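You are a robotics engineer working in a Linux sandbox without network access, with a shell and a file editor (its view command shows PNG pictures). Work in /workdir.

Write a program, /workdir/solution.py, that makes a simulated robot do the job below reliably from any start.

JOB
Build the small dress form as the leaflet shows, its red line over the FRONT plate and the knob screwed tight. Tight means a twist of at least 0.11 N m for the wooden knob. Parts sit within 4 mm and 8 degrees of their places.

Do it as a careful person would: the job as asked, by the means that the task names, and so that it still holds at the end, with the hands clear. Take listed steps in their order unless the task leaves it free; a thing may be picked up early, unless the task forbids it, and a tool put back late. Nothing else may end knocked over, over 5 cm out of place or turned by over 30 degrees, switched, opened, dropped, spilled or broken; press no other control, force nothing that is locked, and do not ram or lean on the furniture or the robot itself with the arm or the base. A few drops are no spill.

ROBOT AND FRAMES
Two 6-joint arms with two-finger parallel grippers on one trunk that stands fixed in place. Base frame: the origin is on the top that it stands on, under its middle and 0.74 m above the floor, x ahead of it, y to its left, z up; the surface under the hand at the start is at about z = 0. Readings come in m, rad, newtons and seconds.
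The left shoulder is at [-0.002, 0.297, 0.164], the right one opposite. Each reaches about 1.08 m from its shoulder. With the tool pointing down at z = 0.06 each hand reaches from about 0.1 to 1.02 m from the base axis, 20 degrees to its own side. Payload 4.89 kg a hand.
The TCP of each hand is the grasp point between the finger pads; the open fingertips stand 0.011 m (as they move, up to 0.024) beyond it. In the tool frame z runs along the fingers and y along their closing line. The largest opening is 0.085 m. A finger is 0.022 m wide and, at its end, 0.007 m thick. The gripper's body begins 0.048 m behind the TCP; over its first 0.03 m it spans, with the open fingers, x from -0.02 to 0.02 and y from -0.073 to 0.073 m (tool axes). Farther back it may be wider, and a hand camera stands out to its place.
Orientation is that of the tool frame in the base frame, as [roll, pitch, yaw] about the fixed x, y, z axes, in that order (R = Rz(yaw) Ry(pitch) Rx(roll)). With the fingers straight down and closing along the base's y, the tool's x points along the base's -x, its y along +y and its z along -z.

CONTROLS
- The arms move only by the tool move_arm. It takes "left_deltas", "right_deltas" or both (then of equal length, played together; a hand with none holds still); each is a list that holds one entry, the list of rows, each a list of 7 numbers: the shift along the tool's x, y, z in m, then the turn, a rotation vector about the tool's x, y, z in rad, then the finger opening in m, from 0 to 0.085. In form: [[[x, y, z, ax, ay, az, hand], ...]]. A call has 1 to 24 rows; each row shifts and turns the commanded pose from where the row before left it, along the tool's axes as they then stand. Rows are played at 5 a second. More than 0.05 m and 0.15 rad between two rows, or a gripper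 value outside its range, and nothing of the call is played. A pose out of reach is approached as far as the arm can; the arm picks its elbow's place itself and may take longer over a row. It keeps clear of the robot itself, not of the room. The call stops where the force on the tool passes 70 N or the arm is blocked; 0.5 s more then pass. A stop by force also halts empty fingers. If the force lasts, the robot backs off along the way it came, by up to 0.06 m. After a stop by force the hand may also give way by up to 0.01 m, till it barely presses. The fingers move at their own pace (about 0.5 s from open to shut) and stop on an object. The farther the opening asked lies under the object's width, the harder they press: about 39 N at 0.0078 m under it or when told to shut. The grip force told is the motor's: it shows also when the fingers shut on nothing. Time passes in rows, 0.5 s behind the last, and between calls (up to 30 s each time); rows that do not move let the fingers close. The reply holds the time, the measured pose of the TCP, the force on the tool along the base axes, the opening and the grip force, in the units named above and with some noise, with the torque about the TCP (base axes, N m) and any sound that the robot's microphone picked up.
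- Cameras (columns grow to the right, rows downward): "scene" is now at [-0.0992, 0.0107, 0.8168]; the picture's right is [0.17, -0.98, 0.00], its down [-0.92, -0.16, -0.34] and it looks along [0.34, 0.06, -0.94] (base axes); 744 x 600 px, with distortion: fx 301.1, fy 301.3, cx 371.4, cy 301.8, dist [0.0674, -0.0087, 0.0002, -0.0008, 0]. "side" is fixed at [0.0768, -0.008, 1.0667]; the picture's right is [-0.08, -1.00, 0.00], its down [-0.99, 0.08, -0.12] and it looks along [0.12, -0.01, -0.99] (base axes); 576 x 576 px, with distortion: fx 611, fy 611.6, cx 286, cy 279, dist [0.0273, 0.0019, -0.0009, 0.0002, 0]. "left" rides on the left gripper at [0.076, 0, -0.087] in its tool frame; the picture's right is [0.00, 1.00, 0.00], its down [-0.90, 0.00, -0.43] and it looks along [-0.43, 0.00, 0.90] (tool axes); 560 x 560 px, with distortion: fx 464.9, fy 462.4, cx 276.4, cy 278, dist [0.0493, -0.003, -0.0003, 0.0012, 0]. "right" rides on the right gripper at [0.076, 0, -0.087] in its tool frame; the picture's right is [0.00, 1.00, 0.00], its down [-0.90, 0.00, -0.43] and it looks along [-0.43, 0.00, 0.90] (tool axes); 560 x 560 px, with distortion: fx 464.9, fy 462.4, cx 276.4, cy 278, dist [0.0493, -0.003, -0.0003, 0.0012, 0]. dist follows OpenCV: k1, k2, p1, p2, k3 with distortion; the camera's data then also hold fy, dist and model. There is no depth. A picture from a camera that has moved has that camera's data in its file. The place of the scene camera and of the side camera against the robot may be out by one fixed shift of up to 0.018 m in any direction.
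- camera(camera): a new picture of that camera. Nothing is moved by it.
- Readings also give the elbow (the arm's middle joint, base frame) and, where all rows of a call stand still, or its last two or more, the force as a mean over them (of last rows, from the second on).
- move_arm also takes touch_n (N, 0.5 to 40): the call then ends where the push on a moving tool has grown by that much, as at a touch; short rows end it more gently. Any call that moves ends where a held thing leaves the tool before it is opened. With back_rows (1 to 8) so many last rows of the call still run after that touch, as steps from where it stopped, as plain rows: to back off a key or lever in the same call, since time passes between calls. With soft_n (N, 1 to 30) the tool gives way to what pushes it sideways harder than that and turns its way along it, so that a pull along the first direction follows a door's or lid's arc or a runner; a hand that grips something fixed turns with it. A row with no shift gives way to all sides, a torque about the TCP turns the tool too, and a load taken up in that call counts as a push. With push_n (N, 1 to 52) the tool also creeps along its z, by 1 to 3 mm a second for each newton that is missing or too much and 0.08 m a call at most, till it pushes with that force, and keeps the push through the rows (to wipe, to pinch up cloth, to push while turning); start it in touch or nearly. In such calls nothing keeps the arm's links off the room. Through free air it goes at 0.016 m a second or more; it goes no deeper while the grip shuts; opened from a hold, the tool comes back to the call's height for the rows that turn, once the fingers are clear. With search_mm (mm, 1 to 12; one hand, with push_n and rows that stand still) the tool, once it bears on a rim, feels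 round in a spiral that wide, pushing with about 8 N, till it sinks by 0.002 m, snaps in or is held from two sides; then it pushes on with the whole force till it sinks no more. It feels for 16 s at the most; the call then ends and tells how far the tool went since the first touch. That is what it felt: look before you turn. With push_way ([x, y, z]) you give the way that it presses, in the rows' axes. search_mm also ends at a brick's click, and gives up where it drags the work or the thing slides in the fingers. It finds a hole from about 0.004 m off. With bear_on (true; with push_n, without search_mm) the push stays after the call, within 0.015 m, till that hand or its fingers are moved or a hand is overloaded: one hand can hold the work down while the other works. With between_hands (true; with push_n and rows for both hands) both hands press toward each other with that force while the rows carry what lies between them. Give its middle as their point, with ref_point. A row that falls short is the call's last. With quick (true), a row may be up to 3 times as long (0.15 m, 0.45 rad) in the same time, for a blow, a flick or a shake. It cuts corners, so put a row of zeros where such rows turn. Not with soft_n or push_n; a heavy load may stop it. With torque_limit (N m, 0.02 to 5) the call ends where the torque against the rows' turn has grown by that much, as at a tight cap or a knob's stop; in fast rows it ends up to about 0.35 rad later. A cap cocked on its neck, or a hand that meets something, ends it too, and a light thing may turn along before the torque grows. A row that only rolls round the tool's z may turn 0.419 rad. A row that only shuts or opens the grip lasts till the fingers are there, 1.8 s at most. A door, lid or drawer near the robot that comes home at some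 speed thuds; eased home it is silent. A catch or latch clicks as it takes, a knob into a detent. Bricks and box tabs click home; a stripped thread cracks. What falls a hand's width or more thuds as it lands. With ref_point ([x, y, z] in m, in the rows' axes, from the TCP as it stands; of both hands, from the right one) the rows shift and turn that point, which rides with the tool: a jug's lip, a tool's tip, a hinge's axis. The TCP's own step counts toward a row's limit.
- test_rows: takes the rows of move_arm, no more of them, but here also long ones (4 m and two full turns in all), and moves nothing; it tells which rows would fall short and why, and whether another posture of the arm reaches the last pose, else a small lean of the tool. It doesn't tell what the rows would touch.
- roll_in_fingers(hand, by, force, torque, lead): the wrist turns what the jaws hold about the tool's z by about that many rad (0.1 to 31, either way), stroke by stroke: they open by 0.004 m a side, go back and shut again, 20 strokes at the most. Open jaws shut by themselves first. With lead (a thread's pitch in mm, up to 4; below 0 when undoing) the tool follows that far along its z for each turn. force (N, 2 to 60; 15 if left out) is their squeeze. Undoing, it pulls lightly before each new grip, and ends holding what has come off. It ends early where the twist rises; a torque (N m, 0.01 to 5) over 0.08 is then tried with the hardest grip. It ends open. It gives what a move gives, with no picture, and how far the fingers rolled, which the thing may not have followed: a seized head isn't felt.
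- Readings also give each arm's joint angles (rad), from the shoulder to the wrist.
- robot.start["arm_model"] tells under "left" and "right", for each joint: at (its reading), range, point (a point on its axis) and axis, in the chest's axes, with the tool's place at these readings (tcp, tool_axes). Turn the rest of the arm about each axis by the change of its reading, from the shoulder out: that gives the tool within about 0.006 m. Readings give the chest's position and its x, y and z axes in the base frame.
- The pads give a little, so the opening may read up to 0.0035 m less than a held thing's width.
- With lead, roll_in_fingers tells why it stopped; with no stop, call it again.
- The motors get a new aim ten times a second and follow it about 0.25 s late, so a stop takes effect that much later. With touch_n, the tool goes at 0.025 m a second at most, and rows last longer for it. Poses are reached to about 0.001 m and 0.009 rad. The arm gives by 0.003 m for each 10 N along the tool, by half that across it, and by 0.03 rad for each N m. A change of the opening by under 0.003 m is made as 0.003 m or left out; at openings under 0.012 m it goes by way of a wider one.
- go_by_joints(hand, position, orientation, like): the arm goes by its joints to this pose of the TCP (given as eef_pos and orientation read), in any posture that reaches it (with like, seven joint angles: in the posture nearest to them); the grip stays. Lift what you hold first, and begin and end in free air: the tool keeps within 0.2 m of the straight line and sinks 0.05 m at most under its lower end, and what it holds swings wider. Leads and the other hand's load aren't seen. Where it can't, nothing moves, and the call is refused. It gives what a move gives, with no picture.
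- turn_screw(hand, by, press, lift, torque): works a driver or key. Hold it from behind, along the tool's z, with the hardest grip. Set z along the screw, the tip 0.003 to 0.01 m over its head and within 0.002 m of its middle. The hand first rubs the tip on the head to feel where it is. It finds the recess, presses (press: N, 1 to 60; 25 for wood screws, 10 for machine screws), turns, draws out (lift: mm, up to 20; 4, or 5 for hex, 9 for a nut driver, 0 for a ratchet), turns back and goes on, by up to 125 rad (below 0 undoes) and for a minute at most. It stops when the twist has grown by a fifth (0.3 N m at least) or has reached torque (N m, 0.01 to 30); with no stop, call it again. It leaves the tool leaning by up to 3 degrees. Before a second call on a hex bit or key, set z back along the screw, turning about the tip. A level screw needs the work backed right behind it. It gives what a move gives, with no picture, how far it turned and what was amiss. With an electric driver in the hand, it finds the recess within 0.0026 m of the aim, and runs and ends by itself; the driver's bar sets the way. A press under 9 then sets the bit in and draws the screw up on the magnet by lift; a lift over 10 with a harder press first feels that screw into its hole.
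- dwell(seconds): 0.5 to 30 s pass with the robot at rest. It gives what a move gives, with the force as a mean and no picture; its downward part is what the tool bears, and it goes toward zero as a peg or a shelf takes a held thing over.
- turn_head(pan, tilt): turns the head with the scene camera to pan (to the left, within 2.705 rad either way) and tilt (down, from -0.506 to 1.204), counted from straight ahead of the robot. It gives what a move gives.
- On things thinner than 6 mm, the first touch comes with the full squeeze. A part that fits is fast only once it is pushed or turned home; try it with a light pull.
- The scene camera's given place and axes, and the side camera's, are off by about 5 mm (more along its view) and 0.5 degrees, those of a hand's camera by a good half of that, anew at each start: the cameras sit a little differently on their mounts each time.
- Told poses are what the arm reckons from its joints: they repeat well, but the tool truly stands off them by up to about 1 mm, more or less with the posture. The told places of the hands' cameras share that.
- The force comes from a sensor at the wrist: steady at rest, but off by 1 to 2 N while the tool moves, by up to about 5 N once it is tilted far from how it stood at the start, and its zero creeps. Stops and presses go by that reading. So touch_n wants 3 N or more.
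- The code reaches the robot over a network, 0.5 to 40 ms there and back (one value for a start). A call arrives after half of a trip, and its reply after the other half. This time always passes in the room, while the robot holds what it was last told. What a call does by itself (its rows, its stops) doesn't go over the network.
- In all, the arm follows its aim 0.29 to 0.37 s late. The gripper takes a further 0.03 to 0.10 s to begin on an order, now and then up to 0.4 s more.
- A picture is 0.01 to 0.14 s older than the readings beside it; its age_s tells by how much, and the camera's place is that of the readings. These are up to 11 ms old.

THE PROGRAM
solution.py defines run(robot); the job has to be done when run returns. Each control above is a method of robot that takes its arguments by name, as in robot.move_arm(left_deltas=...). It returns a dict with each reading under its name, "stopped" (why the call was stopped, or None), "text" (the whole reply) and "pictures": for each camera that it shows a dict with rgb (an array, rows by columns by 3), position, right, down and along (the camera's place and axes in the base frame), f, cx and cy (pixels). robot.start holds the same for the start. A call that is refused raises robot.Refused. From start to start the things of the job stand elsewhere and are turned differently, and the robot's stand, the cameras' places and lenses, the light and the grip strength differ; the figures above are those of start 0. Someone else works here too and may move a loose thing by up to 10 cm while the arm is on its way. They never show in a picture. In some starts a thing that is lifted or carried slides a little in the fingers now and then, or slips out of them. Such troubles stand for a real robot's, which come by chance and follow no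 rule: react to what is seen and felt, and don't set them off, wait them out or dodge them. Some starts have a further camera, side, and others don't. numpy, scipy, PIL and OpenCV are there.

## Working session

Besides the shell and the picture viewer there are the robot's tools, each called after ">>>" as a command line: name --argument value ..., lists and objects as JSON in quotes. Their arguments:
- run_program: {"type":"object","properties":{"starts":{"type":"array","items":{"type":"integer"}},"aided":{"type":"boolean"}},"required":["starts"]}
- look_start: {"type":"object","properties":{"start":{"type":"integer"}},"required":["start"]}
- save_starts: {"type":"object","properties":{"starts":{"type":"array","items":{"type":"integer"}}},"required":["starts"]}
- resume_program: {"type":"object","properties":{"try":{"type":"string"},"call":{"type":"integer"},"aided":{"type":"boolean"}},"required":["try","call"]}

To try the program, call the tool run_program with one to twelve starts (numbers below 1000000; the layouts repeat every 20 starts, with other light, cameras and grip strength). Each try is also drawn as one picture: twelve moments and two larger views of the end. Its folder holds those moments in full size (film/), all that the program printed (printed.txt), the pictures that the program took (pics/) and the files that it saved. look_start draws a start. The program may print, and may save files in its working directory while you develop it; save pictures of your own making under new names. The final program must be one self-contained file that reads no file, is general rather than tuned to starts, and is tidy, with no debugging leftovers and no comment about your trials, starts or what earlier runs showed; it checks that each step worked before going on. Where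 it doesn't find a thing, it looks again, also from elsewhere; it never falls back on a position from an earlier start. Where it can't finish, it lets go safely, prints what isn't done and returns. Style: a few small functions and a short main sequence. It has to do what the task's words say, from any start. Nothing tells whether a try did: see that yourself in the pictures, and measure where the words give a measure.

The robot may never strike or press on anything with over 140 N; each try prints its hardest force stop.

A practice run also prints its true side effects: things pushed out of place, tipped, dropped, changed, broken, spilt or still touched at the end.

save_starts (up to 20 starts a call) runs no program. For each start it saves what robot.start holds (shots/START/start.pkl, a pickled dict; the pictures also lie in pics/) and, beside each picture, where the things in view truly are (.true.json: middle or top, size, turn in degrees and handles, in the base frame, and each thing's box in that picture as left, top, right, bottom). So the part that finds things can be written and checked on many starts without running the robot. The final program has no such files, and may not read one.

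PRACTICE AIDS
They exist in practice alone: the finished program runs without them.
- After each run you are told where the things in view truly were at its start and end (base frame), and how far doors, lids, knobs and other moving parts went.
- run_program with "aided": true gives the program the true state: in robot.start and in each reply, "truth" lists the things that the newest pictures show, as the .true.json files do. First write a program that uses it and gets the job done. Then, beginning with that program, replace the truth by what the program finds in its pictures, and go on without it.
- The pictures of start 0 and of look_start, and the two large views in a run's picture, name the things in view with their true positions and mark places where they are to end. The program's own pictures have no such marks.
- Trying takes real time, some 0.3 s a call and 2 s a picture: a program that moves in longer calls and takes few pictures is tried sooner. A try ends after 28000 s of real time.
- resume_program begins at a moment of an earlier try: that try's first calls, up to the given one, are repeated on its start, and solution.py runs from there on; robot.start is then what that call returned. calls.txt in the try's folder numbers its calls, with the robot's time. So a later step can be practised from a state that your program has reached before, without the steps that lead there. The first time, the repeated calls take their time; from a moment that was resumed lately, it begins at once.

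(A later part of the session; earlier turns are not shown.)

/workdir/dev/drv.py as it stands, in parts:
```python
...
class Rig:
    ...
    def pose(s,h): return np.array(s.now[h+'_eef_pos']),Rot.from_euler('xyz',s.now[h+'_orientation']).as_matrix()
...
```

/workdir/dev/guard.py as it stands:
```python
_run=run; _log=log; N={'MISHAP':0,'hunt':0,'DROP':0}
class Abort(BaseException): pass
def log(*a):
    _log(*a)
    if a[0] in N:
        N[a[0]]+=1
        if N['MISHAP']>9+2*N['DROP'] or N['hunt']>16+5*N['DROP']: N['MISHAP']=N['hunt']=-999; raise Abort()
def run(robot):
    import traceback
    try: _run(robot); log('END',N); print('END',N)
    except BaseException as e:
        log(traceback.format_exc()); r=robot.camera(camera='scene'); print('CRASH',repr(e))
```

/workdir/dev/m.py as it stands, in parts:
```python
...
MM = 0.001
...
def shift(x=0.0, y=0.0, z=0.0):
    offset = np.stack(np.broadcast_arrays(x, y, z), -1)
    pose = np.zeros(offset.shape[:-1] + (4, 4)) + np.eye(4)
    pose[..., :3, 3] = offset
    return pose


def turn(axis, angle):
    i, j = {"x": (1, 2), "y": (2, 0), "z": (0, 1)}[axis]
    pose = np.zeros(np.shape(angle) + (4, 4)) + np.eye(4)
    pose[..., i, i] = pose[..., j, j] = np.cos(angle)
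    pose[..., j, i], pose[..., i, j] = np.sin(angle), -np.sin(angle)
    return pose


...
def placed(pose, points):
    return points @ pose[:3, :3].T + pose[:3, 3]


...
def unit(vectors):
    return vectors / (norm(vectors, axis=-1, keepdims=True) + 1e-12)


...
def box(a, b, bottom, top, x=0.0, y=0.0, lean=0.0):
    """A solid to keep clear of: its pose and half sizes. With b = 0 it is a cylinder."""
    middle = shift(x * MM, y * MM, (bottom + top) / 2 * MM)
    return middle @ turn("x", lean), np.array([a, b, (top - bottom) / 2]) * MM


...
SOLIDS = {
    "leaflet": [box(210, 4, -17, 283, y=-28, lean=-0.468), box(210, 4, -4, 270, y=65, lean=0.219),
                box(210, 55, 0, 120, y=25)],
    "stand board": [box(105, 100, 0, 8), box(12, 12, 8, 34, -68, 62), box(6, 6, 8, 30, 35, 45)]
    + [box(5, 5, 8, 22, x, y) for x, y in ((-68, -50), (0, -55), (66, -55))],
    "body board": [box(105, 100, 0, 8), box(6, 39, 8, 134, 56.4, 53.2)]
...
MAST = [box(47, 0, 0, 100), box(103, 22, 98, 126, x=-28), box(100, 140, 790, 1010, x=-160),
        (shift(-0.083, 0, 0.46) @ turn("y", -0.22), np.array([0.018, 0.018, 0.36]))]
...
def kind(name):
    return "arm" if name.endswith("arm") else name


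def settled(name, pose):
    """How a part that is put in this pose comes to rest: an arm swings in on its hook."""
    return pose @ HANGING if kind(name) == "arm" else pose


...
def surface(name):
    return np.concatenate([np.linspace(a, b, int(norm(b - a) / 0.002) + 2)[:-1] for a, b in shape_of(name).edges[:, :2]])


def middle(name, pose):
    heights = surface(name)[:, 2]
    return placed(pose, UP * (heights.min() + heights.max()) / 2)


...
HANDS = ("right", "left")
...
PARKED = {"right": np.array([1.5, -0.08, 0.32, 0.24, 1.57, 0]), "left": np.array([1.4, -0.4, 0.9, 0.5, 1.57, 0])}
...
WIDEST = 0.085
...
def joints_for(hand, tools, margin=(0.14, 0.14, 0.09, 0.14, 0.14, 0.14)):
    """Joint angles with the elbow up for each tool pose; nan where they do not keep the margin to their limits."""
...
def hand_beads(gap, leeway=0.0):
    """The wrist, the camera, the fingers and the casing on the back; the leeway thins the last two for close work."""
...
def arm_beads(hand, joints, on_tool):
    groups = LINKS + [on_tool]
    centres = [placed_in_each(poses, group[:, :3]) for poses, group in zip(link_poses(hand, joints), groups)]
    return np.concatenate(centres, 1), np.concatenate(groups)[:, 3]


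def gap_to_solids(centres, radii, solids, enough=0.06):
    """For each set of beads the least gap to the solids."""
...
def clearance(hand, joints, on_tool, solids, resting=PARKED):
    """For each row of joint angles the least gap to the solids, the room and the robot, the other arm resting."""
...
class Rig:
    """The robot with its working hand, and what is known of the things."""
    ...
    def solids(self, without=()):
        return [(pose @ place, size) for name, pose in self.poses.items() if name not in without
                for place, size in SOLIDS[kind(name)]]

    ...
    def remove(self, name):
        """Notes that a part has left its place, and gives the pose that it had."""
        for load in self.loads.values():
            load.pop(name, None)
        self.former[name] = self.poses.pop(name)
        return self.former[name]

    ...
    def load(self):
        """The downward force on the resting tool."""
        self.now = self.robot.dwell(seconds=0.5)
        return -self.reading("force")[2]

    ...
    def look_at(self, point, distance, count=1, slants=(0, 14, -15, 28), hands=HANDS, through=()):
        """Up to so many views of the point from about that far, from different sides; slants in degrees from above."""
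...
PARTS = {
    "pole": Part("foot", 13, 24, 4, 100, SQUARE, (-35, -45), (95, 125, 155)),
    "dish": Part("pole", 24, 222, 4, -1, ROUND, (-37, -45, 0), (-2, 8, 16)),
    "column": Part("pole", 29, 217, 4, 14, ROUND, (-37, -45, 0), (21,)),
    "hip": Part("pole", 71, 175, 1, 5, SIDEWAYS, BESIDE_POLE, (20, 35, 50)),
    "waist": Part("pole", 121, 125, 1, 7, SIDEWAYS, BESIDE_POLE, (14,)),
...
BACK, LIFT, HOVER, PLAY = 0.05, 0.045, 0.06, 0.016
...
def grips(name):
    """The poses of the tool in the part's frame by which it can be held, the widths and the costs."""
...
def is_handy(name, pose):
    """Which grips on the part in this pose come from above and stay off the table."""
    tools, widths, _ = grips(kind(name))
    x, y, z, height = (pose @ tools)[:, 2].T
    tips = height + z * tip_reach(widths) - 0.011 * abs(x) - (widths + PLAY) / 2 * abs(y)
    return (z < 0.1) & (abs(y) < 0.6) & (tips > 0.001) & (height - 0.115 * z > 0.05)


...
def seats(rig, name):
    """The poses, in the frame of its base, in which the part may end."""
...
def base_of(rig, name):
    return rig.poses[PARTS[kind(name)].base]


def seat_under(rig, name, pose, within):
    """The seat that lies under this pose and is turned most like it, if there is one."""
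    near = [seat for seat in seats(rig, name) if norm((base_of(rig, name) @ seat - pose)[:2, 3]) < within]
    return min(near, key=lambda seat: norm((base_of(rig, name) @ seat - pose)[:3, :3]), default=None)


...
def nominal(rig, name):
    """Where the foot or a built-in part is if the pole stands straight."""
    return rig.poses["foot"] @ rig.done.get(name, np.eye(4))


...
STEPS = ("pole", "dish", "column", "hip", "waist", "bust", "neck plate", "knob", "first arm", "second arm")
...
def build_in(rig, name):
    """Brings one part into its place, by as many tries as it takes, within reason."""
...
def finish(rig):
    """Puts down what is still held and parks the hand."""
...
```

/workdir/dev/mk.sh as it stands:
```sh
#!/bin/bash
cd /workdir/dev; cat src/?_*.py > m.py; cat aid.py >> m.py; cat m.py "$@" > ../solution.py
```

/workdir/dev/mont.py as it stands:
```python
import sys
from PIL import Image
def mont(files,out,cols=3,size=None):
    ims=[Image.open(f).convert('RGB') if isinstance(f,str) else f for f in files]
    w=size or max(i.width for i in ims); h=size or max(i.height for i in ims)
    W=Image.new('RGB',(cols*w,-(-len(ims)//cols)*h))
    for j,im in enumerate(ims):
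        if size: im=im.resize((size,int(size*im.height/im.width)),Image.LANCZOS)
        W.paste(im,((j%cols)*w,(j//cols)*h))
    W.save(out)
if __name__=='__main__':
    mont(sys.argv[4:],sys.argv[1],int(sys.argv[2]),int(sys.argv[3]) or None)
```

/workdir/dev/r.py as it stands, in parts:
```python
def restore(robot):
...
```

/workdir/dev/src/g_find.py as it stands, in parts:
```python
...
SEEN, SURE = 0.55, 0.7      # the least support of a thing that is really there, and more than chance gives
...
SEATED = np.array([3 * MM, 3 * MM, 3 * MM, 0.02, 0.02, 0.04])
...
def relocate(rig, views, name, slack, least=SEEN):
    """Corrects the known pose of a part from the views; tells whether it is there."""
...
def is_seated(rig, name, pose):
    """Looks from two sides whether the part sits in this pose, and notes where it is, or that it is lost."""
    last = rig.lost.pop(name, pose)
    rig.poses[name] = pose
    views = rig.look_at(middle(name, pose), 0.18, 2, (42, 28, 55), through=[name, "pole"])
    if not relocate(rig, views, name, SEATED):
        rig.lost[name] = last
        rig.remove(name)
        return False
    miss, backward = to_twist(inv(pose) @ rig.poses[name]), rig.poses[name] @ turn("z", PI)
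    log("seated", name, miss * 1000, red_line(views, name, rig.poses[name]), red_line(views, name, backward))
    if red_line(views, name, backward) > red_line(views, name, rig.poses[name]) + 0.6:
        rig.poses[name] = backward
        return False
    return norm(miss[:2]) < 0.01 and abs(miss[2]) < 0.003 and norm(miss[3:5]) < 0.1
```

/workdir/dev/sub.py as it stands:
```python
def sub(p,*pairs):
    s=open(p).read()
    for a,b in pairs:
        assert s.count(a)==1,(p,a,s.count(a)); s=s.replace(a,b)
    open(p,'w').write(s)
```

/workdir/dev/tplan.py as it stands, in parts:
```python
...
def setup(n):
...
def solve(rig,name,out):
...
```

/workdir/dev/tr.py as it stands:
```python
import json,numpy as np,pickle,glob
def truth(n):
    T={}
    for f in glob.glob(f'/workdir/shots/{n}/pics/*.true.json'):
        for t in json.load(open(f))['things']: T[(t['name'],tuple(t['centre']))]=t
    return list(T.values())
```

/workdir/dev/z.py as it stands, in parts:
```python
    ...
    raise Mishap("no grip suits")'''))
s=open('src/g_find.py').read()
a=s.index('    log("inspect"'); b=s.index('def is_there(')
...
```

```bash
cd /workdir/dev; cat res.py e8.py; python - <<'E'
from sub import sub
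sub('src/g_find.py',('''    views = rig.look_at(middle(name, pose), 0.18, 2, (42, 28, 55), through=[name, "pole"])
    if not relocate(rig, views, name, SEATED):
        rig.lost[name] = last
''','''    for count, least in ((2, SURE), (4, (SEEN + SURE) / 2)):
        views = rig.look_at(middle(name, pose), 0.18, count, (42, 28, 55), through=[name, "pole"])
        if relocate(rig, views, name, SEATED, least):
            break
    else:
        rig.lost[name] = last
'''),('''"""Looks from two sides whether the part sits in this pose, and notes where it is, or that it is lost."""''','''"""Looks from several sides whether the part sits in this pose, and notes where it is, or that it is lost."""'''))
E
grep -n camera ../runs/025_start140/calls.txt | tail -6; tail -22 ../runs/025_start140/calls.txt | cut -c1-150
```

```text
# res.py RUN N : prints a snippet that restores the rig as at view N
import sys,glob,pickle,numpy as np
r,_,s=sys.argv[1].partition('.')
d=pickle.load(open(glob.glob(f'../runs/{int(r):03d}_start{s or "*"}')[0]+'/v%03d.pkl'%int(sys.argv[2]),'rb'))
L=lambda D:'{'+','.join('%r:np.array(%r)'%(k,np.round(v,7).tolist()) for k,v in D.items())+'}'
P=d['poses']
done=d['done'] if isinstance(d['done'],dict) else None
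print(f'''
def restore(robot):
    rig=Rig(robot); rig.hand={d['hand']!r}; rig.poses={L(P)}; rig.held={L(d['held'])}; rig.corrections={L(d['corr'])}
    rig.lost={L(d.get('lost',{}))}
    rig.openings[rig.hand]=max({min(float(d['gap']),.085)}-0.012*bool(rig.held),0)
    if rig.openings[rig.hand]>0.083: rig.openings[rig.hand]=0.085
    for n in {list(d['done'])!r}:
        seat=seat_under(rig,n,rig.poses[n],0.02)
        rig.done[n]=shift(*seat[:3,3]) if n=='pole' else rig.done[PARTS[kind(n)].base]@settled(n,seat)
    for b in PEGS:
        for n in list(rig.loads[b]):
            if n not in rig.poses or norm((rig.poses[b]@rig.loads[b][n]-rig.poses[n])[:3,3])>0.006: del rig.loads[b][n]
    rig.is_tight='knob' in rig.done
    COUNT[0]={int(sys.argv[2])}
    return rig
''')
def run(robot):
    rig=restore(robot); name='second arm'; tools,widths,costs=grips('arm')
    g=np.argmin([norm(rig.poses[name]@T@shift(z=-BACK)-rig.tool) for T in tools]); in_part,width=tools[g],widths[g]
    def board():
        t=robot.camera(camera='left')['truth']; t=t['things'] if isinstance(t,dict) else t
        b=[x for x in t if x['name']=='body parts board']; a=[x for x in t if x['name']=='arm' and x['centre'][2]<.13]
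        return (np.r_[np.array(b[0]['centre'])*1000,b[0]['yaw'],b[0]['tilt'],a[0]['yaw']] if b else np.zeros(6))
    for rep in range(3):
      for off in (0,1,2,3,4,5,6,7,8):
            b0=board(); relocate(rig,[rig.snap()],name,ON_TABLE); pose=rig.poses[name]
            tare=rig.load(); sign=np.sign(in_part[0,0])
            goal=pose@in_part@shift(x=sign*(off-3)*MM); rig.feel(goal,0.004,7); e1=to_twist(inv(goal)@rig.tool)[:3]*1000
            rig.set_opening(width-0.012)
            held=inv(rig.tool)@pose; T0=pose@inv(HANGING)@inv(held); gripped=rig.tool
            rig.slide(T0)
            rig.feel(shift(z=.01)@T0,.004,15); w=rig.load()-tare; b1=board()
            log('aside',off,'%.1f'%(off+sign*e1[0]),'w',w,'gap %.1f'%(rig.gap*1000),'board',np.round(b1-b0,1))
            rig.feel(shift(z=.0005)@T0,.002,15); rig.set_opening(width+PLAY); rig.feel(pose@in_part@shift(z=-BACK),0.005,10)
475:475 1244.2 s camera
478:478 1254.7 s camera
484:484 1265.8 s camera
486:486 1268.9 s camera
489:489 1276.4 s camera
491:491 1279.5 s camera
472 1242.5 s move_arm
473 1243.5 s dwell
474 1243.5 s camera
475 1244.2 s camera
476 1250.2 s move_arm
477 1254.7 s move_arm
478 1254.7 s camera
479 1258.3 s move_arm
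480 1259.6 s move_arm
481 1262.3 s move_arm
482 1264.3 s move_arm
483 1265.8 s move_arm
484 1265.8 s camera
485 1268.9 s move_arm
486 1268.9 s camera
487 1275.2 s move_arm
488 1276.3 s move_arm
489 1276.4 s camera
490 1279.4 s move_arm
491 1279.5 s camera
492 1285.8 s move_arm
493 1286.7 s move_arm
```

```bash
cd /workdir/dev; cat > cont.py <<'E'
def run(robot):
    rig=restore(robot)
    for n in [*rig.held,*rig.lost]: rig.former[n]=shift(9,9,9)
    try:
        for name in [n for n in STEPS if n not in rig.done]+['first arm']:
            log("=====", name, rig.now["time"]); build_in(rig,name)
    except (Mishap, robot.Refused) as mishap: print('Stopped at',mishap)
    finish(rig)
E
python res.py 25.140 129 > r.py; ./mk.sh r.py cont.py guard.py
```

```text
(no output)
```

>>> resume_program --try "025_start140" --call 484

```text
start 140: the program ran to its end; ended at 1694 s after 96 calls; force stops 0; side effects: none; picture: runs/026_start140/film.png
truly, at the start (base frame, m): iron foot middle [0.173, 0.028, 0.019], turned -86.0 degrees; square pole middle [0.181, 0.293, 0.131], turned -90.0 degrees; pin dish middle [0.164, 0.19, 0.021], turned -90.0 degrees; wooden column middle [0.069, 0.293, 0.029], turned -90.0 degrees; hip piece middle [0.139, -0.089, 0.033], turned -86.0 degrees; waist piece middle [0.141, -0.192, 0.022], turned -88.0 degrees; bust piece middle [0.28, -0.086, 0.046], turned -86.0 degrees; neck plate middle [0.064, 0.225, 0.013], turned -90.0 degrees; arm middle [0.223, -0.213, 0.083], turned -88.0 degrees; arm middle [0.274, -0.211, 0.083], turned -88.0 degrees; wooden knob middle [0.064, 0.159, 0.022], turned -90.0 degrees; dress form leaflet middle [0.394, 0.0, 0.133], turned -91.0 degrees; body parts board middle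 [0.19, -0.138, 0.067], turned -88.0 degrees; stand parts board middle [0.119, 0.225, 0.017], turned -90.0 degrees
truly, at the end (base frame, m): iron foot middle [0.173, 0.028, 0.019], turned -86.0 degrees; square pole middle [0.172, 0.027, 0.135], turned -87.0 degrees; pin dish middle [0.173, 0.028, 0.044], turned -177.0 degrees; wooden column middle [0.173, 0.028, 0.063], turned 94.0 degrees; hip piece middle [0.174, 0.027, 0.109], turned -87.0 degrees; waist piece middle [0.172, 0.027, 0.148], turned -88.0 degrees; bust piece middle [0.169, 0.026, 0.2], turned -88.0 degrees; neck plate middle [0.172, 0.026, 0.243], turned 3.0 degrees; arm middle [0.185, 0.103, 0.01], turned -70.0 degrees; arm middle [0.174, -0.027, 0.159], turned -90.0 degrees; wooden knob middle [0.172, 0.026, 0.262], turned 38.0 degrees; stand parts board middle [0.119, 0.224, 0.017], turned -90.0 degrees; dress form leaflet middle [0.395, 0.0, 0.133], turned -91.0 degrees; body parts board middle [0.191, -0.138, 0.067], turned -87.0 degrees
CRASH Abort()
```

```bash
cd /workdir/runs; ls | tail -3; grep -v ^travel 026_start140/log.txt | cut -c1-170 | head -90
```

```text
025_start140
025_start143
026_start140
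===== second arm 1265.800
snap 130 1267.300
snap 131 1270.400
relocate second arm [ -3.9   1.1  -2.1 -15.3  -3.5   1.9] 0.563 True
snap 132 1272.900
snap 133 1276.000
snap 134 1285.800
snap 135 1288.200
relocate second arm [ -4.2   1.3  -1.7  -9.4  -7.9 -11.8] 0.515 True
snap 136 1295.400
snap 137 1299.700
snap 138 1301.100
inspect second arm [ 163.6   82.3  228.9  -99.2  -42.2 1517.9] 0.519 True
snap 139 1315.200
snap 140 1319.200
hunt second arm [0.17  0.083 0.   ] 60 0.857 [ 129.6   83.7   17.1 1186.  -976.3 -971.3]
snap 141 1336.700
snap 142 1351.500
snap 143 1353.300
inspect second arm [  128.9    84.1    18.2   866.6 -1219.9  -544.1] 0.894 True
plan second arm 1 0
plan second arm 1 0
plan second arm 0 0
plan second arm 0 0
plan second arm 0 0
plan second arm 0 0
MISHAP no grip suits
snap 144 1376.600
snap 145 1379.900
snap 146 1381.300
inspect second arm [  128.4    83.8    17.4   867.  -1219.3  -546.6] 0.916 True
plan second arm 1 0
plan second arm 1 0
plan second arm 0 0
plan second arm 0 0
plan second arm 0 0
plan second arm 0 0
MISHAP no grip suits
snap 147 1410.200
snap 148 1413.500
snap 149 1415.000
inspect second arm [  127.1    83.1    16.6   861.3 -1235.9  -517. ] 0.905 True
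plan second arm 1 0
plan second arm 1 0
plan second arm 0 0
plan second arm 0 0
plan second arm 0 0
plan second arm 0 0
MISHAP no grip suits
snap 150 1443.300
snap 151 1446.500
snap 152 1448.000
inspect second arm [  128.5    83.7    17.    865.8 -1220.5  -545.2] 0.919 True
plan second arm 1 0
plan second arm 1 0
plan second arm 0 0
plan second arm 0 0
plan second arm 0 0
plan second arm 0 0
MISHAP no grip suits
snap 153 1471.600
snap 154 1474.900
snap 155 1476.300
inspect second arm [  126.9    82.9    16.4   880.3 -1228.7  -536.7] 0.903 True
plan second arm 1 0
plan second arm 1 0
plan second arm 0 0
plan second arm 0 0
plan second arm 0 0
plan second arm 0 0
MISHAP no grip suits
snap 156 1500.200
snap 157 1502.700
snap 158 1518.700
inspect second arm [  129.1    84.1    18.1   860.  -1219.4  -542.4] 0.913 True
plan second arm 1 0
plan second arm 1 0
plan second arm 0 0
plan second arm 0 0
plan second arm 0 0
plan second arm 0 0
MISHAP no grip suits
snap 159 1547.700
snap 160 1562.500
snap 161 1564.300
inspect second arm [  127.3    82.9    17.    879.6 -1233.8  -526.7] 0.907 True
plan second arm 1 0
plan second arm 1 0
plan second arm 0 0
plan second arm 0 0
```

```bash
cd /workdir/dev; cat tplan.py; cat > t35.py <<'E'
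from rv import *
import m,types
m.log=lambda *a:print(*a)
def mkrig(run,n):
    d=load(run,n)
    now={f'{h}_joint angles':np.insert(PARKED[h],2,0) for h in HANDS}
    rig=Rig(types.SimpleNamespace(start=now)); rig.hand=d['hand']; rig.poses=dict(d['poses'])
    for n in d['done']:
        seat=seat_under(rig,n,rig.poses[n],0.02)
        rig.done[n]=shift(*seat[:3,3]) if n=='pole' else rig.done[PARTS[kind(n)].base]@settled(n,seat)
    return rig,d
if __name__=='__main__':
    rig,d=mkrig('26.140',144); name='second arm'; pose=rig.poses[name]; print(pose)
    tools,widths,costs=grips('arm'); h=is_handy(name,pose); print(len(tools),h.sum())
    for hand in HANDS:
        for i in np.nonzero(h)[0]:
            T=pose@tools[i]; st=[T@shift(z=-BACK),T,shift(z=LIFT)@T]; q=joints_for(hand,st)
            ot=np.r_[hand_beads(min(widths[i]+PLAY,WIDEST),.008),hand_beads(widths[i],.008)]
            if np.isnan(q).any(): continue
            g=clearance(hand,q,ot,rig.solids([name])); g0=clearance(hand,q,ot,[])
            c,r=arm_beads(hand,q,ot); per={k:gap_to_solids(c,r,[(P@pl,s) for pl,s in SOLIDS[kind(k)]]).min() for k,P in rig.poses.items() if k!=name}
            k=min(per,key=per.get)
            if g.min()>-.005: print(hand,i,T[:3,2],(tools[i][2,3]*1000).round(),g*1000,g0*1000,k,round(per[k]*1000,1))
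E
OMP_NUM_THREADS=1 python t35.py | cut -c1-170 | head -70
```

```text
import sys,time,pickle
from m import *
import m
from tr import truth
m.log=lambda *a:None
def setup(n):
    class R: start=pickle.load(open(f'../shots/{n}/start.pkl','rb'))
    rig=Rig(R); P=true_poses(truth(n))
    P['stand board']=P['dish']@shift(-.0347,-.0451,-.014)
    if 'body board' not in P: P['body board']=P['hip']@shift(.052,.0525,-.008)
    rig.poses={k:P[k] for k in('foot','leaflet','stand board','body board')}
    for b in PEGS: rig.poses.update({k:P[b]@T for k,T in on_pegs(b).items()})
    if n%20==0: rig.poses['bust']=P['bust']
    return rig
def solve(rig,name,out):
    try:
      for k in range(5):
        hand,g,seat,final=plan(rig,name); rig.hand=hand; G=grips(kind(name)); grip=G[0][g]; T=rig.poses[name]@grip
        out.append('%s %s%d/%d%s'%(name[:4],hand[0],np.degrees(np.arctan2(-T[0,1],T[1,1]))%360,round(np.degrees(np.arctan2(grip[2,0],-grip[2,2]))),'*' if G[2][g]>=20 else ''))
        if final: return seat
        rig.poses[name]=seat; out[-1]+=' >%.2f,%.2f%s'%(*seat[:2,3],'L' if seat[2,2]<.5 else '')
    except Mishap: pass
    out.append(name[:5]+' XXXX'); return seats(rig,name)[0]
if __name__=='__main__':
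  for n in map(int,sys.argv[1:]):
    rig=setup(n); out=[]; t=time.time()
    for name in STEPS:
        seat=solve(rig,name,out); rig.done[name]=shift(*seat[:3,3]) if name=='pole' else rig.done[PARTS[kind(name)].base]@settled(name,seat); rig.poses[name]=nominal(rig,name)
    print(n,'|'.join(out),'%.0fs'%(time.time()-t),flush=True)
[[ 0.281 -0.084 -0.956  0.129]
 [-0.768  0.578 -0.277  0.084]
 [ 0.576  0.812  0.098  0.018]
 [ 0.     0.     0.     1.   ]]
2900 158
right 684 [ 0.009 -0.36  -0.933] -20.0 [18.93  -3.487  0.89 ] [36.    11.445 36.   ] knob -3.5
right 686 [ 0.009 -0.36  -0.933] -50.0 [26.936  4.339  8.929] [36.   10.87 36.  ] stand board 4.3
right 687 [ 0.009 -0.36  -0.933] -50.0 [28.418  6.602 10.398] [36.    14.602 36.   ] stand board 6.6
right 690 [ 0.009 -0.36  -0.933] -75.0 [36.     4.262 21.679] [36.    12.262 36.   ] stand board 4.3
right 693 [-0.239 -0.419 -0.876] -26.0 [25.514  5.229  5.018] [36.    12.719 36.   ] hip 5.0
right 696 [-0.239 -0.419 -0.876] -56.0 [35.605  4.696 13.252] [36.    12.186 36.   ] stand board 4.7
right 699 [-0.239 -0.419 -0.876] -81.0 [36.     2.47  26.354] [36.    9.96 36.  ] stand board 2.5
right 702 [-0.47  -0.45  -0.759] -32.0 [26.881  3.991  6.179] [36.    10.261 36.   ] stand board 4.0
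right 705 [-0.47  -0.45  -0.759] -62.0 [12.131  1.294 15.423] [36.     9.827 36.   ] leaflet 1.3
right 706 [-0.47  -0.45  -0.759] -65.0 [14.66   0.634 18.011] [36.    13.741 36.   ] leaflet 0.6
right 1770 [-0.382  0.058 -0.922] -81.0 [ 2.002 -1.734 16.059] [34.074 13.286 33.979] leaflet -1.7
right 1985 [-0.47  -0.45  -0.759] -32.0 [22.679  3.991  6.179] [36.    10.261 36.   ] stand board 4.0
right 1988 [-0.47  -0.45  -0.759] -62.0 [-4.64  -0.995 15.423] [36.     9.827 36.   ] leaflet -4.6
right 1996 [-0.239 -0.419 -0.876] -26.0 [25.514  5.229  5.018] [36.    12.719 36.   ] hip 5.0
right 1999 [-0.239 -0.419 -0.876] -56.0 [35.605  4.696 13.252] [36.    12.186 36.   ] stand board 4.7
right 2002 [-0.239 -0.419 -0.876] -81.0 [20.003  2.47  26.354] [36.    9.96 36.  ] stand board 2.5
right 2004 [ 0.009 -0.36  -0.933] -20.0 [18.93  -3.487  0.89 ] [36.    11.445 36.   ] knob -3.5
right 2006 [ 0.009 -0.36  -0.933] -50.0 [26.936  4.339  8.929] [36.   10.87 36.  ] stand board 4.3
right 2007 [ 0.009 -0.36  -0.933] -50.0 [28.418  6.602 10.398] [36.    14.602 36.   ] stand board 6.6
right 2010 [ 0.009 -0.36  -0.933] -75.0 [36.     4.262 21.679] [36.    12.262 36.   ] stand board 4.3
left 664 [ 0.485 -0.173 -0.857] -8.0 [18.328  2.732  2.115] [18.328  2.732 20.251] hip 2.1
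left 667 [ 0.485 -0.173 -0.857] -38.0 [ 7.309 -4.272  0.104] [ 7.309  0.798 14.241] hip -4.3
left 668 [ 0.485 -0.173 -0.857] -35.0 [ 8.89  -2.791  1.079] [ 8.89   0.664 15.45 ] hip -2.8
left 693 [-0.239 -0.419 -0.876] -26.0 [25.514 -0.737  5.018] [28.646 -0.737 30.299] hip 5.0
left 696 [-0.239 -0.419 -0.876] -56.0 [31.839  4.696 13.252] [31.839 12.186 31.678] stand board 4.7
left 699 [-0.239 -0.419 -0.876] -81.0 [31.951  2.47  26.354] [31.951  9.96  31.763] stand board 2.5
left 702 [-0.47  -0.45  -0.759] -32.0 [29.329  3.991  6.179] [30.731 10.261 30.15 ] stand board 4.0
left 705 [-0.47  -0.45  -0.759] -62.0 [30.964  3.953 15.423] [30.964  9.827 30.408] stand board 4.0
left 706 [-0.47  -0.45  -0.759] -65.0 [31.021  6.497 18.011] [31.021 13.741 30.463] stand board 6.5
left 710 [-0.47  -0.45  -0.759] -90.0 [28.531  3.532 29.359] [31.242 11.532 30.703] stand board 3.5
left 1767 [-0.382  0.058 -0.922] -56.0 [ 6.11  -3.785 -1.45 ] [36.  15.7 36. ] hip -3.8
left 1770 [-0.382  0.058 -0.922] -81.0 [ 2.002 -1.734 16.059] [36.    13.286 36.   ] leaflet -1.7
left 1985 [-0.47  -0.45  -0.759] -32.0 [22.679  3.991  6.179] [30.731 10.261 30.15 ] stand board 4.0
left 1988 [-0.47  -0.45  -0.759] -62.0 [-4.64  -0.995 15.423] [30.964  9.827 30.408] leaflet -4.6
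left 1996 [-0.239 -0.419 -0.876] -26.0 [25.514 -0.737  5.018] [28.646 -0.737 30.299] hip 5.0
left 1999 [-0.239 -0.419 -0.876] -56.0 [31.839  4.696 13.252] [31.839 12.186 31.678] stand board 4.7
left 2002 [-0.239 -0.419 -0.876] -81.0 [20.003  2.47  26.354] [31.951  9.96  31.763] stand board 2.5
left 2023 [ 0.485 -0.173 -0.857] -8.0 [18.328  7.855  2.115] [18.328  7.855 22.452] hip 2.1
left 2026 [ 0.485 -0.173 -0.857] -38.0 [ 7.309 -4.272  0.104] [ 7.309  0.798 14.241] hip -4.3
left 2027 [ 0.485 -0.173 -0.857] -35.0 [ 8.89  -2.791  1.079] [ 8.89   0.664 15.45 ] hip -2.8
left 2035 [ 0.682 -0.059 -0.729] 1.0 [ 6.011 10.177  8.899] [ 6.011 13.501 15.071] stand board 8.5
left 2039 [ 0.682 -0.059 -0.729] -29.0 [13.929  5.698 -3.966] [13.929 12.897 25.222] hip -4.0
```

```bash
cd /workdir/runs; python - <<'E'
import glob,re
for f in sorted(glob.glob('0[12]*_start*/log.txt')):
    if int(f[:3])<19: continue
    L=open(f).read().split('\n'); name=None
    for i,l in enumerate(L):
        if l.startswith('====='): name=l[6:].rsplit(' ',1)[0]
        if 'slipped' in l and l.startswith('MISHAP'):
            prev=[x[:30] for x in L[max(i-4,0):i] if not x.startswith('snap')]
            nxt=[x for x in L[i:i+60] if x.startswith('inspect') or x.startswith('seated')][:2]
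            print(f[:12],name,'|',prev[-2:],'\n      ',[re.sub(' +',' ',x) for x in nxt])
E
python -c "import mujoco" ; python -c "import pybullet"
```

```text
019_start13/ column | ['peep [104 119 141 146 125  91 ', 'travel left [ 0.493 -0.554  2.'] 
       ['inspect column [ 64.1 171.9 51.4 -1717.5 2525.1 -214.3] 0.000 True', 'inspect column [ 70.3 153. 51.1 -2370.8 -1275.8 -152.5] 0.000 True']
019_start3/l knob | ['peep [50 54 56 50 46 18 10 47 ', 'travel left [ 0.971 -0.164  1.'] 
       ['inspect knob [ 87.5 100.9 -1.3 -195.9 28.6 130.6] 0.773 True']
024_start103 neck plate | ['gap 0.029 22.9 [ 0.8 -1.8  0.8', 'lifted neck plate 0.029 0.600'] 
       ['inspect neck plate [ 62.5 230.8 8.3 1. 2.9 1518.3] 0.911 True', 'seated neck plate [ 3.6 2.4 -0.2 -2.7 8.5 -3.2] 0 0']
024_start107 neck plate | ['peep [55 55 47 33 53 56 64 65 ', 'travel left [ 1.091 -0.274  1.'] 
       ['inspect neck plate [ 46.3 -102.3 10.4 -1978.1 2438. 24.1] 0.916 True', 'inspect neck plate [ 378.1 378.2 10.3 -2208.6 2201.3 17.9] 0.851 True']
025_start138 bust | ['peep [ 0 57 10  0  0 53 53 52 ', 'travel left [ 0.955 -0.173  1.'] 
       ['inspect bust [ 215. -135.9 34.5 -1573.7 412.1 -1078.9] 0.953 True', 'inspect bust [ 370.8 383.8 24.3 -221.6 2133.8 -2033.3] 0.963 True']
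025_start138 bust | ['in hand bust [ 0.4 -0.1  0.   ', 'travel left [ 0.119 -0.066  2.'] 
       ['inspect bust [ 370.8 383.8 24.3 -221.6 2133.8 -2033.3] 0.963 True', 'inspect bust [ 385. 374.9 24.2 -1565.2 449.2 -368.3] 0.973 True']
025_start140 second arm | ['base bust [  1.6  -0.8  -0.1  ', 'travel right [1.11  0.036 1.74'] 
       ['seated second arm [ -4.2 1.4 -0.9 -27.6 -0.6 -10.8] 0 0', 'seated first arm [ 0.9 -1.8 0.5 -1.3 -31.8 -21.2] 0 0']Traceback (most recent call last):
  File "<string>", line 1, in <module>
    import pybullet
ModuleNotFoundError: No module named 'pybullet'
```

```bash
cd /workdir/dev; python -c "import mujoco;print(mujoco.__version__)"; cat > fall.py <<'E'
# my own rough drop model, from my measured shapes: where could a slipped part come to rest?
import os; os.environ['OMP_NUM_THREADS']='1'
import mujoco
from tplan import *
from scipy.spatial import ConvexHull
def state(n,name):
    rig=setup(n)
    for k in STEPS[:STEPS.index(name)]:
        seat=seats(rig,k)[0]; rig.remove(k)
        rig.done[k]=shift(*seat[:3,3]) if k=='pole' else rig.done[PARTS[kind(k)].base]@settled(k,seat); rig.poses[k]=nominal(rig,k)
    return rig
S=lambda a:' '.join('%.5f'%x for x in np.ravel(a))
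def quat(T): return S(np.roll(Rotation.from_matrix(T[:3,:3]).as_quat(),1))
def model(rig,name):
    g=['<geom type="box" pos="0.33 0 -0.05" size="0.38 0.6 0.05"/>']
    for T,(a,b,c) in rig.solids([name])+MAST+[box(80,0,0,150,60,420),box(80,0,0,150,60,-420)]:
        g.append(f'<geom type="{"box" if b else "cylinder"}" pos="{S(T[:3,3])}" quat="{quat(T)}" size="{S([a,b,c] if b else [a,c])}"/>')
    P=surface(name); parts=[P]
    if kind(name)=='arm': parts=[P[P[:,0]>-.011],P[P[:,0]<-.011]]
    ms=''.join(f'<mesh name="m{i}" vertex="{S(p[ConvexHull(p).vertices])}"/>' for i,p in enumerate(parts))
    gs=''.join(f'<geom type="mesh" mesh="m{i}" density="700" condim="6" friction="0.6 0.005 0.0004"/>' for i in range(len(parts)))
    return mujoco.MjModel.from_xml_string(f'<mujoco><option timestep="0.001" cone="elliptic"/><default><geom solref="0.004 1"/></default><asset>{ms}</asset><worldbody>{"".join(g)}<body><freejoint/>{gs}</body></worldbody></mujoco>')
def drop(n,name,rng):
    rig=state(n,name); M=model(rig,name); D=mujoco.MjData(M); src=rig.poses[name]; part=PARTS[kind(name)]
    a=src[:3,3]+[0,0,LIFT+.02]; b=(base_of(rig,name)@seats(rig,name)[0])[:3,3]+[0,0,part.depth*MM+.04]
    u=rng.random(); p=a+(b-a)*[u,u,u**.5]+np.r_[rng.normal(size=2)*.025,0]
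    T=shift(*p)@turn('z',rng.uniform(0,7))@turn('x',rng.normal()*.1)
    D.qpos[:]=np.r_[p,np.array(quat(T).split(),float)]; D.qvel[:]=np.r_[unit(b-a)*rng.uniform(0,.15),rng.normal(size=3)]
    mujoco.mj_forward(M,D)
    if D.ncon: return drop(n,name,rng)
    mujoco.mj_step(M,D,4000)
    T=shift(*D.qpos[:3]); T[:3,:3]=Rotation.from_quat(np.roll(D.qpos[3:],-1)).as_matrix(); return T
if __name__=='__main__':
    rng=np.random.default_rng(1); out=[]
    for k in range(400):
        n,name=int(rng.integers(0,20)),STEPS[k%10]
        if n==6: n=7
        out.append((n,name,drop(n,name,rng)))
    pickle.dump(out,open('falls.pkl','wb'))
    for name in STEPS:
        z=np.array([middle(name,T)[2] for n,k,T in out if k==name]); print(name,'off table',(z<-.02).sum(),'high',(z>.06).sum(),np.sort(z*1000).round().astype(int)[::3])
E
time python fall.py
```

```text
3.10.0
pole off table 0 high 6 [  5   5  10  13  13  17  19  25  31  38  48  59  74 105]
dish off table 0 high 0 [ 7  7  7 12 13 13 14 15 15 15 16 18 21 35]
column off table 2 high 0 [-65324     14     14     14     14     14     18     19     22     22     22     22     22     29]
hip off table 1 high 0 [-45173     25     26     28     28     29     29     30     31     32     33     40     42     55]
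waist off table 1 high 0 [-54166     14     18     21     22     22     22     22     22     24     25     30     31     42]
bust off table 0 high 0 [21 24 24 27 29 31 33 33 35 38 39 43 45 55]
neck plate off table 1 high 3 [-52371      5      5      5      5      5      5     13     13     13     13     13     15    235]
knob off table 6 high 0 [-62122 -52516     13     13     13     13     13     13     14     14     14     21     21     27]
first arm off table 0 high 1 [ 9  9 12 14 15 17 17 17 17 17 17 17 51 62]
second arm off table 0 high 3 [ 9  9 12 15 16 17 17 17 17 17 17 19 60 68]
real	0m25.908s
user	0m25.225s
sys	0m0.602s
```

```bash
cd /workdir/dev; cat > tfall.py <<'E'
from fall import *
from multiprocessing import Pool
F=pickle.load(open('falls.pkl','rb'))
def job(i):
    n,name,T=F[i]
    if T[2,3]<-.2: return i,'off',0
    rig=state(n,name); rig.remove(name); rig.poses[name]=T; out=[]; t=time.time()
    solve(rig,name,out); return i,'|'.join(out),time.time()-t
if __name__=='__main__':
    I=eval(sys.argv[1]); R=Pool(2).map(job,I,1); pickle.dump(R,open(sys.argv[2],'wb'))
    for name in STEPS:
        r=[x for x in R if F[x[0]][1]==name]
        print(name,len(r),'off',sum(x[1]=='off' for x in r),'stuck at once',[x[0] for x in r if 'XXXX' in x[1] and '|' not in x[1]],'later',[x[0] for x in r if 'XXXX' in x[1] and '|' in x[1]],'t %.0f'%np.mean([x[2] for x in r] or [0]))
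E
time python tfall.py "range(200)" f1.pkl
```

```text
Still running in the background as job /tmp/bash_jobs.1000/bc7d08abe22d (pid 8247).
```

```bash
J=/tmp/bash_jobs.1000/bc7d08abe22d; ls $J; cat $J/rc $J/stdout $J/stderr; ps aux | grep tfall | head
```

```text
pid
rc
stderr
stdout
waiter
0
pole 20 off 0 stuck at once [100, 150] later [] t 5
dish 20 off 0 stuck at once [21] later [] t 17
column 20 off 0 stuck at once [22, 92, 142] later [] t 8
hip 20 off 0 stuck at once [23, 33, 113, 143, 193] later [] t 4
waist 20 off 1 stuck at once [4, 44, 74, 94, 164, 174, 194] later [] t 2
bust 20 off 0 stuck at once [85] later [25, 105] t 12
neck plate 20 off 0 stuck at once [6, 16, 86, 146] later [] t 8
knob 20 off 3 stuck at once [97, 117, 147] later [] t 13
first arm 20 off 0 stuck at once [] later [28, 38, 88, 108, 118, 128] t 52
second arm 20 off 0 stuck at once [149, 199] later [19, 29, 89, 109, 139] t 34

real	26m4.803s
user	51m28.403s
sys	0m0.771s
agent     8568  0.0  0.0   4320  2628 ?        S    23:27   0:00 grep tfall
```

```bash
cd /workdir/dev; cat > t36.py <<'E'
from fall import *
F=pickle.load(open('falls.pkl','rb')); R=pickle.load(open(sys.argv[1],'rb'))
for i,o,t in R:
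    if 'XXXX' not in o: continue
    n,name,pose=F[i]; rig=state(n,name); rig.remove(name); rig.poses[name]=pose; c=middle(name,pose)
    P=placed(pose,surface(name))[::3]
    near={k:gap_to_solids(P[None],np.zeros(len(P)),[(T@pl,s) for pl,s in SOLIDS[kind(k)]])[0] for k,T in rig.poses.items() if k!=name}; near['mast']=gap_to_solids(P[None],np.zeros(len(P)),MAST)[0]
    tools,widths,costs=grips(kind(name)); h=is_handy(name,pose); best=(-9,); nok=0
    if '|' in o: print(i,name,(c*1000).round(),o); continue
    for hand in HANDS:
        for j in np.nonzero(h)[0]:
            T=pose@tools[j]; q=joints_for(hand,[T@shift(z=-BACK),T,shift(z=LIFT)@T])
            if np.isnan(q).any(): continue
            ot=np.r_[hand_beads(min(widths[j]+PLAY,WIDEST),.008),hand_beads(widths[j],.008)]
            g=clearance(hand,q,ot,rig.solids([name])); nok+=g.min()>.0095
            if g.min()>best[0]: best=(g.min(),g,hand,q,ot)
    lim=''
    if len(best)>1:
        cc,r=arm_beads(best[2],best[3],best[4]); per={k:gap_to_solids(cc,r,[(P@pl,s) for pl,s in SOLIDS[kind(k)]]).min() for k,P in rig.poses.items() if k!=name}; per['self']=clearance(best[2],best[3],best[4],[]).min(); lim=min(per,key=per.get),(best[1]*1000).round(1)
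    print(i,name,(c*1000).round(),'up %.2f'%pose[2,2],{k:int(v*1000) for k,v in near.items() if v<.03},'handy',h.sum(),'ok',nok,lim)
E
python t36.py f1.pkl | cut -c1-210
```

```text
4 waist [ 124. -279.   30.] up -0.02 {'body board': 0, 'second arm': 7} handy 72 ok 0 ('body board', array([  8.1, -13.5,   5.5]))
6 neck plate [60. 17.  5.] up -1.00 {'foot': 19, 'mast': 0} handy 464 ok 0 ('hip', array([23.5,  2.4, -2.4]))
16 neck plate [97. 17.  5.] up -1.00 {'foot': 0} handy 464 ok 0 ('body board', array([29.7,  8.5,  6.1]))
19 second arm [ 188. -174.   17.] seco r19/-90* >0.21,0.36L|seco l19/105* >0.34,0.43L|seco l344/90* >0.24,-0.34L|seco l235/90* >0.37,0.32L|seco l34/-90* >0.35,0.39L|secon XXXX
21 dish [73. 18. 11.] up 0.98 {'foot': 6, 'mast': 0} handy 606 ok 0 ('body board', array([7.6, 3.1, 3.1]))
22 column [29. 61. 14.] up -0.00 {'foot': 28, 'mast': 3} handy 102 ok 0 ('self', array([28.3,  0.8,  0.8]))
23 hip [ 63. -81.  25.] up -1.00 {'foot': 9, 'body board': 19, 'mast': 28} handy 166 ok 0 ('self', array([14.6, -4.2, -4.2]))
25 bust [ 139. -130.   33.] bust l187/-105* >0.33,0.39L|bust l34/-105* >0.37,0.28L|bust l241/105* >0.35,0.28L|bust l211/105* >0.30,0.43L|bust l157/60* >0.30,0.32|bust XXXX
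28 first arm [159. -80.   9.] firs l344/90* >0.42,0.42L|firs l12/-90* >0.45,0.39L|firs l336/-90* >0.30,0.26L|firs l256/-90* >0.43,0.38L|firs l230/90* >0.46,0.39L|first XXXX
29 second arm [ 183. -126.   15.] seco l45/-105* >0.46,0.44L|seco l30/-90* >0.36,0.44L|seco l70/-90* >0.37,0.39L|seco l205/90* >0.33,0.33L|seco l359/90* >0.44,0.32L|secon XXXX
33 hip [ 66. -55.  28.] up -0.18 {'foot': 17, 'body board': 18, 'mast': 7} handy 30 ok 0 ('self', array([ -0.2, -10.1, -15.8]))
38 first arm [165. -69.   9.] firs l165/-105* >0.46,0.32L|firs l350/-90* >0.40,0.41L|firs l30/-90* >0.37,0.38L|firs l30/-90* >0.34,0.36L|firs l132/-90* >0.38,0.41L|first XXXX
44 waist [316. -42.  22.] up -0.02 {'leaflet': 1} handy 72 ok 0 ('leaflet', array([26.5,  3.8, 24.1]))
74 waist [ 287. -132.   22.] up -0.02 {'leaflet': 1, 'body board': 25} handy 72 ok 0 ('stand board', array([32.1,  8.2, 28.5]))
85 bust [ 73. -51.  34.] up -0.63 {'foot': 24, 'body board': 26, 'mast': 0} handy 109 ok 0 ('body board', array([-0.2, -0.5, -0.7]))
86 neck plate [ 74. -14.   5.] up -1.00 {'foot': 19, 'mast': 13} handy 464 ok 0 ('hip', array([15.8,  4.2,  2.1]))
88 first arm [ 189. -183.   17.] firs r267/-105* >0.27,0.29L|firs r103/105* >0.38,-0.36L|firs r107/90* >0.42,-0.39L|firs r81/90* >0.33,-0.31L|firs r353/90* >0.43,-0.33L|first XXXX
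89 second arm [135. -49.   9.] seco l300/135* >0.34,0.32L|seco l36/90* >0.33,0.32L|seco l76/90* >0.30,0.29L|seco l76/90* >0.31,0.29L|seco l24/90* >0.29,-0.30L|secon XXXX
92 column [62. 21. 14.] up 0.00 {'foot': 26, 'mast': 0} handy 104 ok 0 ('self', array([32.5, -0.7, -0.7]))
94 waist [ 99. -41.  22.] up -0.02 {'foot': 7, 'mast': 27} handy 72 ok 0 ('self', array([19.4, -1. ,  3.3]))
97 knob [66. 11. 13.] up 0.06 {'mast': 5} handy 152 ok 0 ('pole', array([-5.2, -9.2, -7. ]))
100 pole [  3. 282.  12.] up -0.12 {'stand board': 0, 'dish': 28, 'column': 18, 'neck plate': 8} handy 116 ok 0 ('body board', array([16.4,  8.4, 16.6]))
105 bust [233. -19.  32.] bust l331/-120* >0.28,0.38L|bust l347/-105* >0.40,0.40L|bust l51/-105* >0.37,0.34L|bust l61/-105* >0.30,0.42L|bust l187/105* >0.28,0.36L|bust XXXX
108 first arm [ 148. -242.   17.] firs r330/105* >0.32,0.35L|firs l149/90* >0.40,0.39L|firs l9/-90* >0.37,0.36L|firs l190/90* >0.41,0.27L|firs l319/-90* >0.26,0.32L|first XXXX
109 second arm [ 191. -104.   15.] seco r64/-105* >0.31,0.13L|seco r260/-90* >0.38,0.33L|seco r300/-90* >0.20,-0.09L|seco r192/-90* >0.34,0.23L|seco r265/-90* >0.40,0.37L|secon XXXX
113 hip [179. -82.  31.] up -0.94 {'foot': 0, 'body board': 5, 'bust': 6} handy 128 ok 0 ('leaflet', array([ 3. ,  4.7, 18.5]))
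117 knob [88. 21. 13.] up 0.06 {'foot': 11} handy 174 ok 0 ('self', array([31.5, 12.7,  2.8]))
118 first arm [156. -87.  14.] firs r120/-105* >0.30,0.33L|firs r300/-105* >0.26,0.32L|firs r89/-90* >0.46,-0.27L|firs r62/-90* >0.45,-0.35L|firs r334/-90* >0.48,-0.31L|first XXXX
128 first arm [ 170. -215.   17.] firs r110/-75* >0.26,0.31L|firs r343/90* >0.29,0.36L|firs r170/90* >0.35,0.32L|firs r124/90* >0.46,-0.39L|firs r302/-90* >0.47,-0.35L|first XXXX
139 second arm [ 187. -154.   17.] seco l274/-90* >0.26,0.44L|seco l94/-90* >0.30,0.43L|seco l314/90* >0.35,0.37L|seco l233/90* >0.31,0.34L|seco l306/90* >0.26,0.41L|secon XXXX
142 column [ 85. 316.  22.] up 0.00 {'stand board': 0} handy 284 ok 0 ('stand board', array([18.6,  5.3, 11.3]))
143 hip [ 88. -35.  32.] up 0.09 {'foot': 0, 'dish': 14, 'mast': 7} handy 36 ok 0 ('self', array([12.2, -0.7, -0.7]))
146 neck plate [105.  24.  15.] up 0.08 {'foot': 6} handy 453 ok 0 ('body board', array([19.3,  4.8,  5.6]))
147 knob [96. 31. 27.] up 1.00 {'foot': 0, 'pole': 23, 'dish': 1, 'column': 17} handy 1248 ok 0 ('hip', array([19.3, -0.5, -2.4]))
149 second arm [ 157. -113.    9.] up 0.03 {'foot': 17, 'body board': 5} handy 100 ok 0 ('body board', array([10.9,  9.4, 11.7]))
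150 pole [ 72. 106.   5.] up 0.00 {'stand board': 0} handy 36 ok 0 ('body board', array([32.6,  6.3, 25.7]))
164 waist [ 20. -77.  24.] up -0.02 {'mast': 1} handy 56 ok 0 ('self', array([12.3, -9.1, -8.3]))
174 waist [ 126. -278.   30.] up -0.01 {'body board': 0, 'second arm': 12} handy 72 ok 0 ('self', array([-10.1,  -9.3,  -4.4]))
193 hip [81. 18. 28.] up -0.18 {'foot': 0, 'body board': 18, 'mast': 7} handy 30 ok 0 ('self', array([-12.4, -19.7,  -2.6]))
194 waist [ 66. -27.  14.] up -1.00 {'mast': 0} handy 124 ok 0 ('self', array([19.4, -7.6, -7.6]))
199 second arm [ 77. -80.   9.] up 0.03 {'foot': 4, 'body board': 5, 'mast': 27} handy 100 ok 0 ('body board', array([36. ,  3.7, 28.8]))
```

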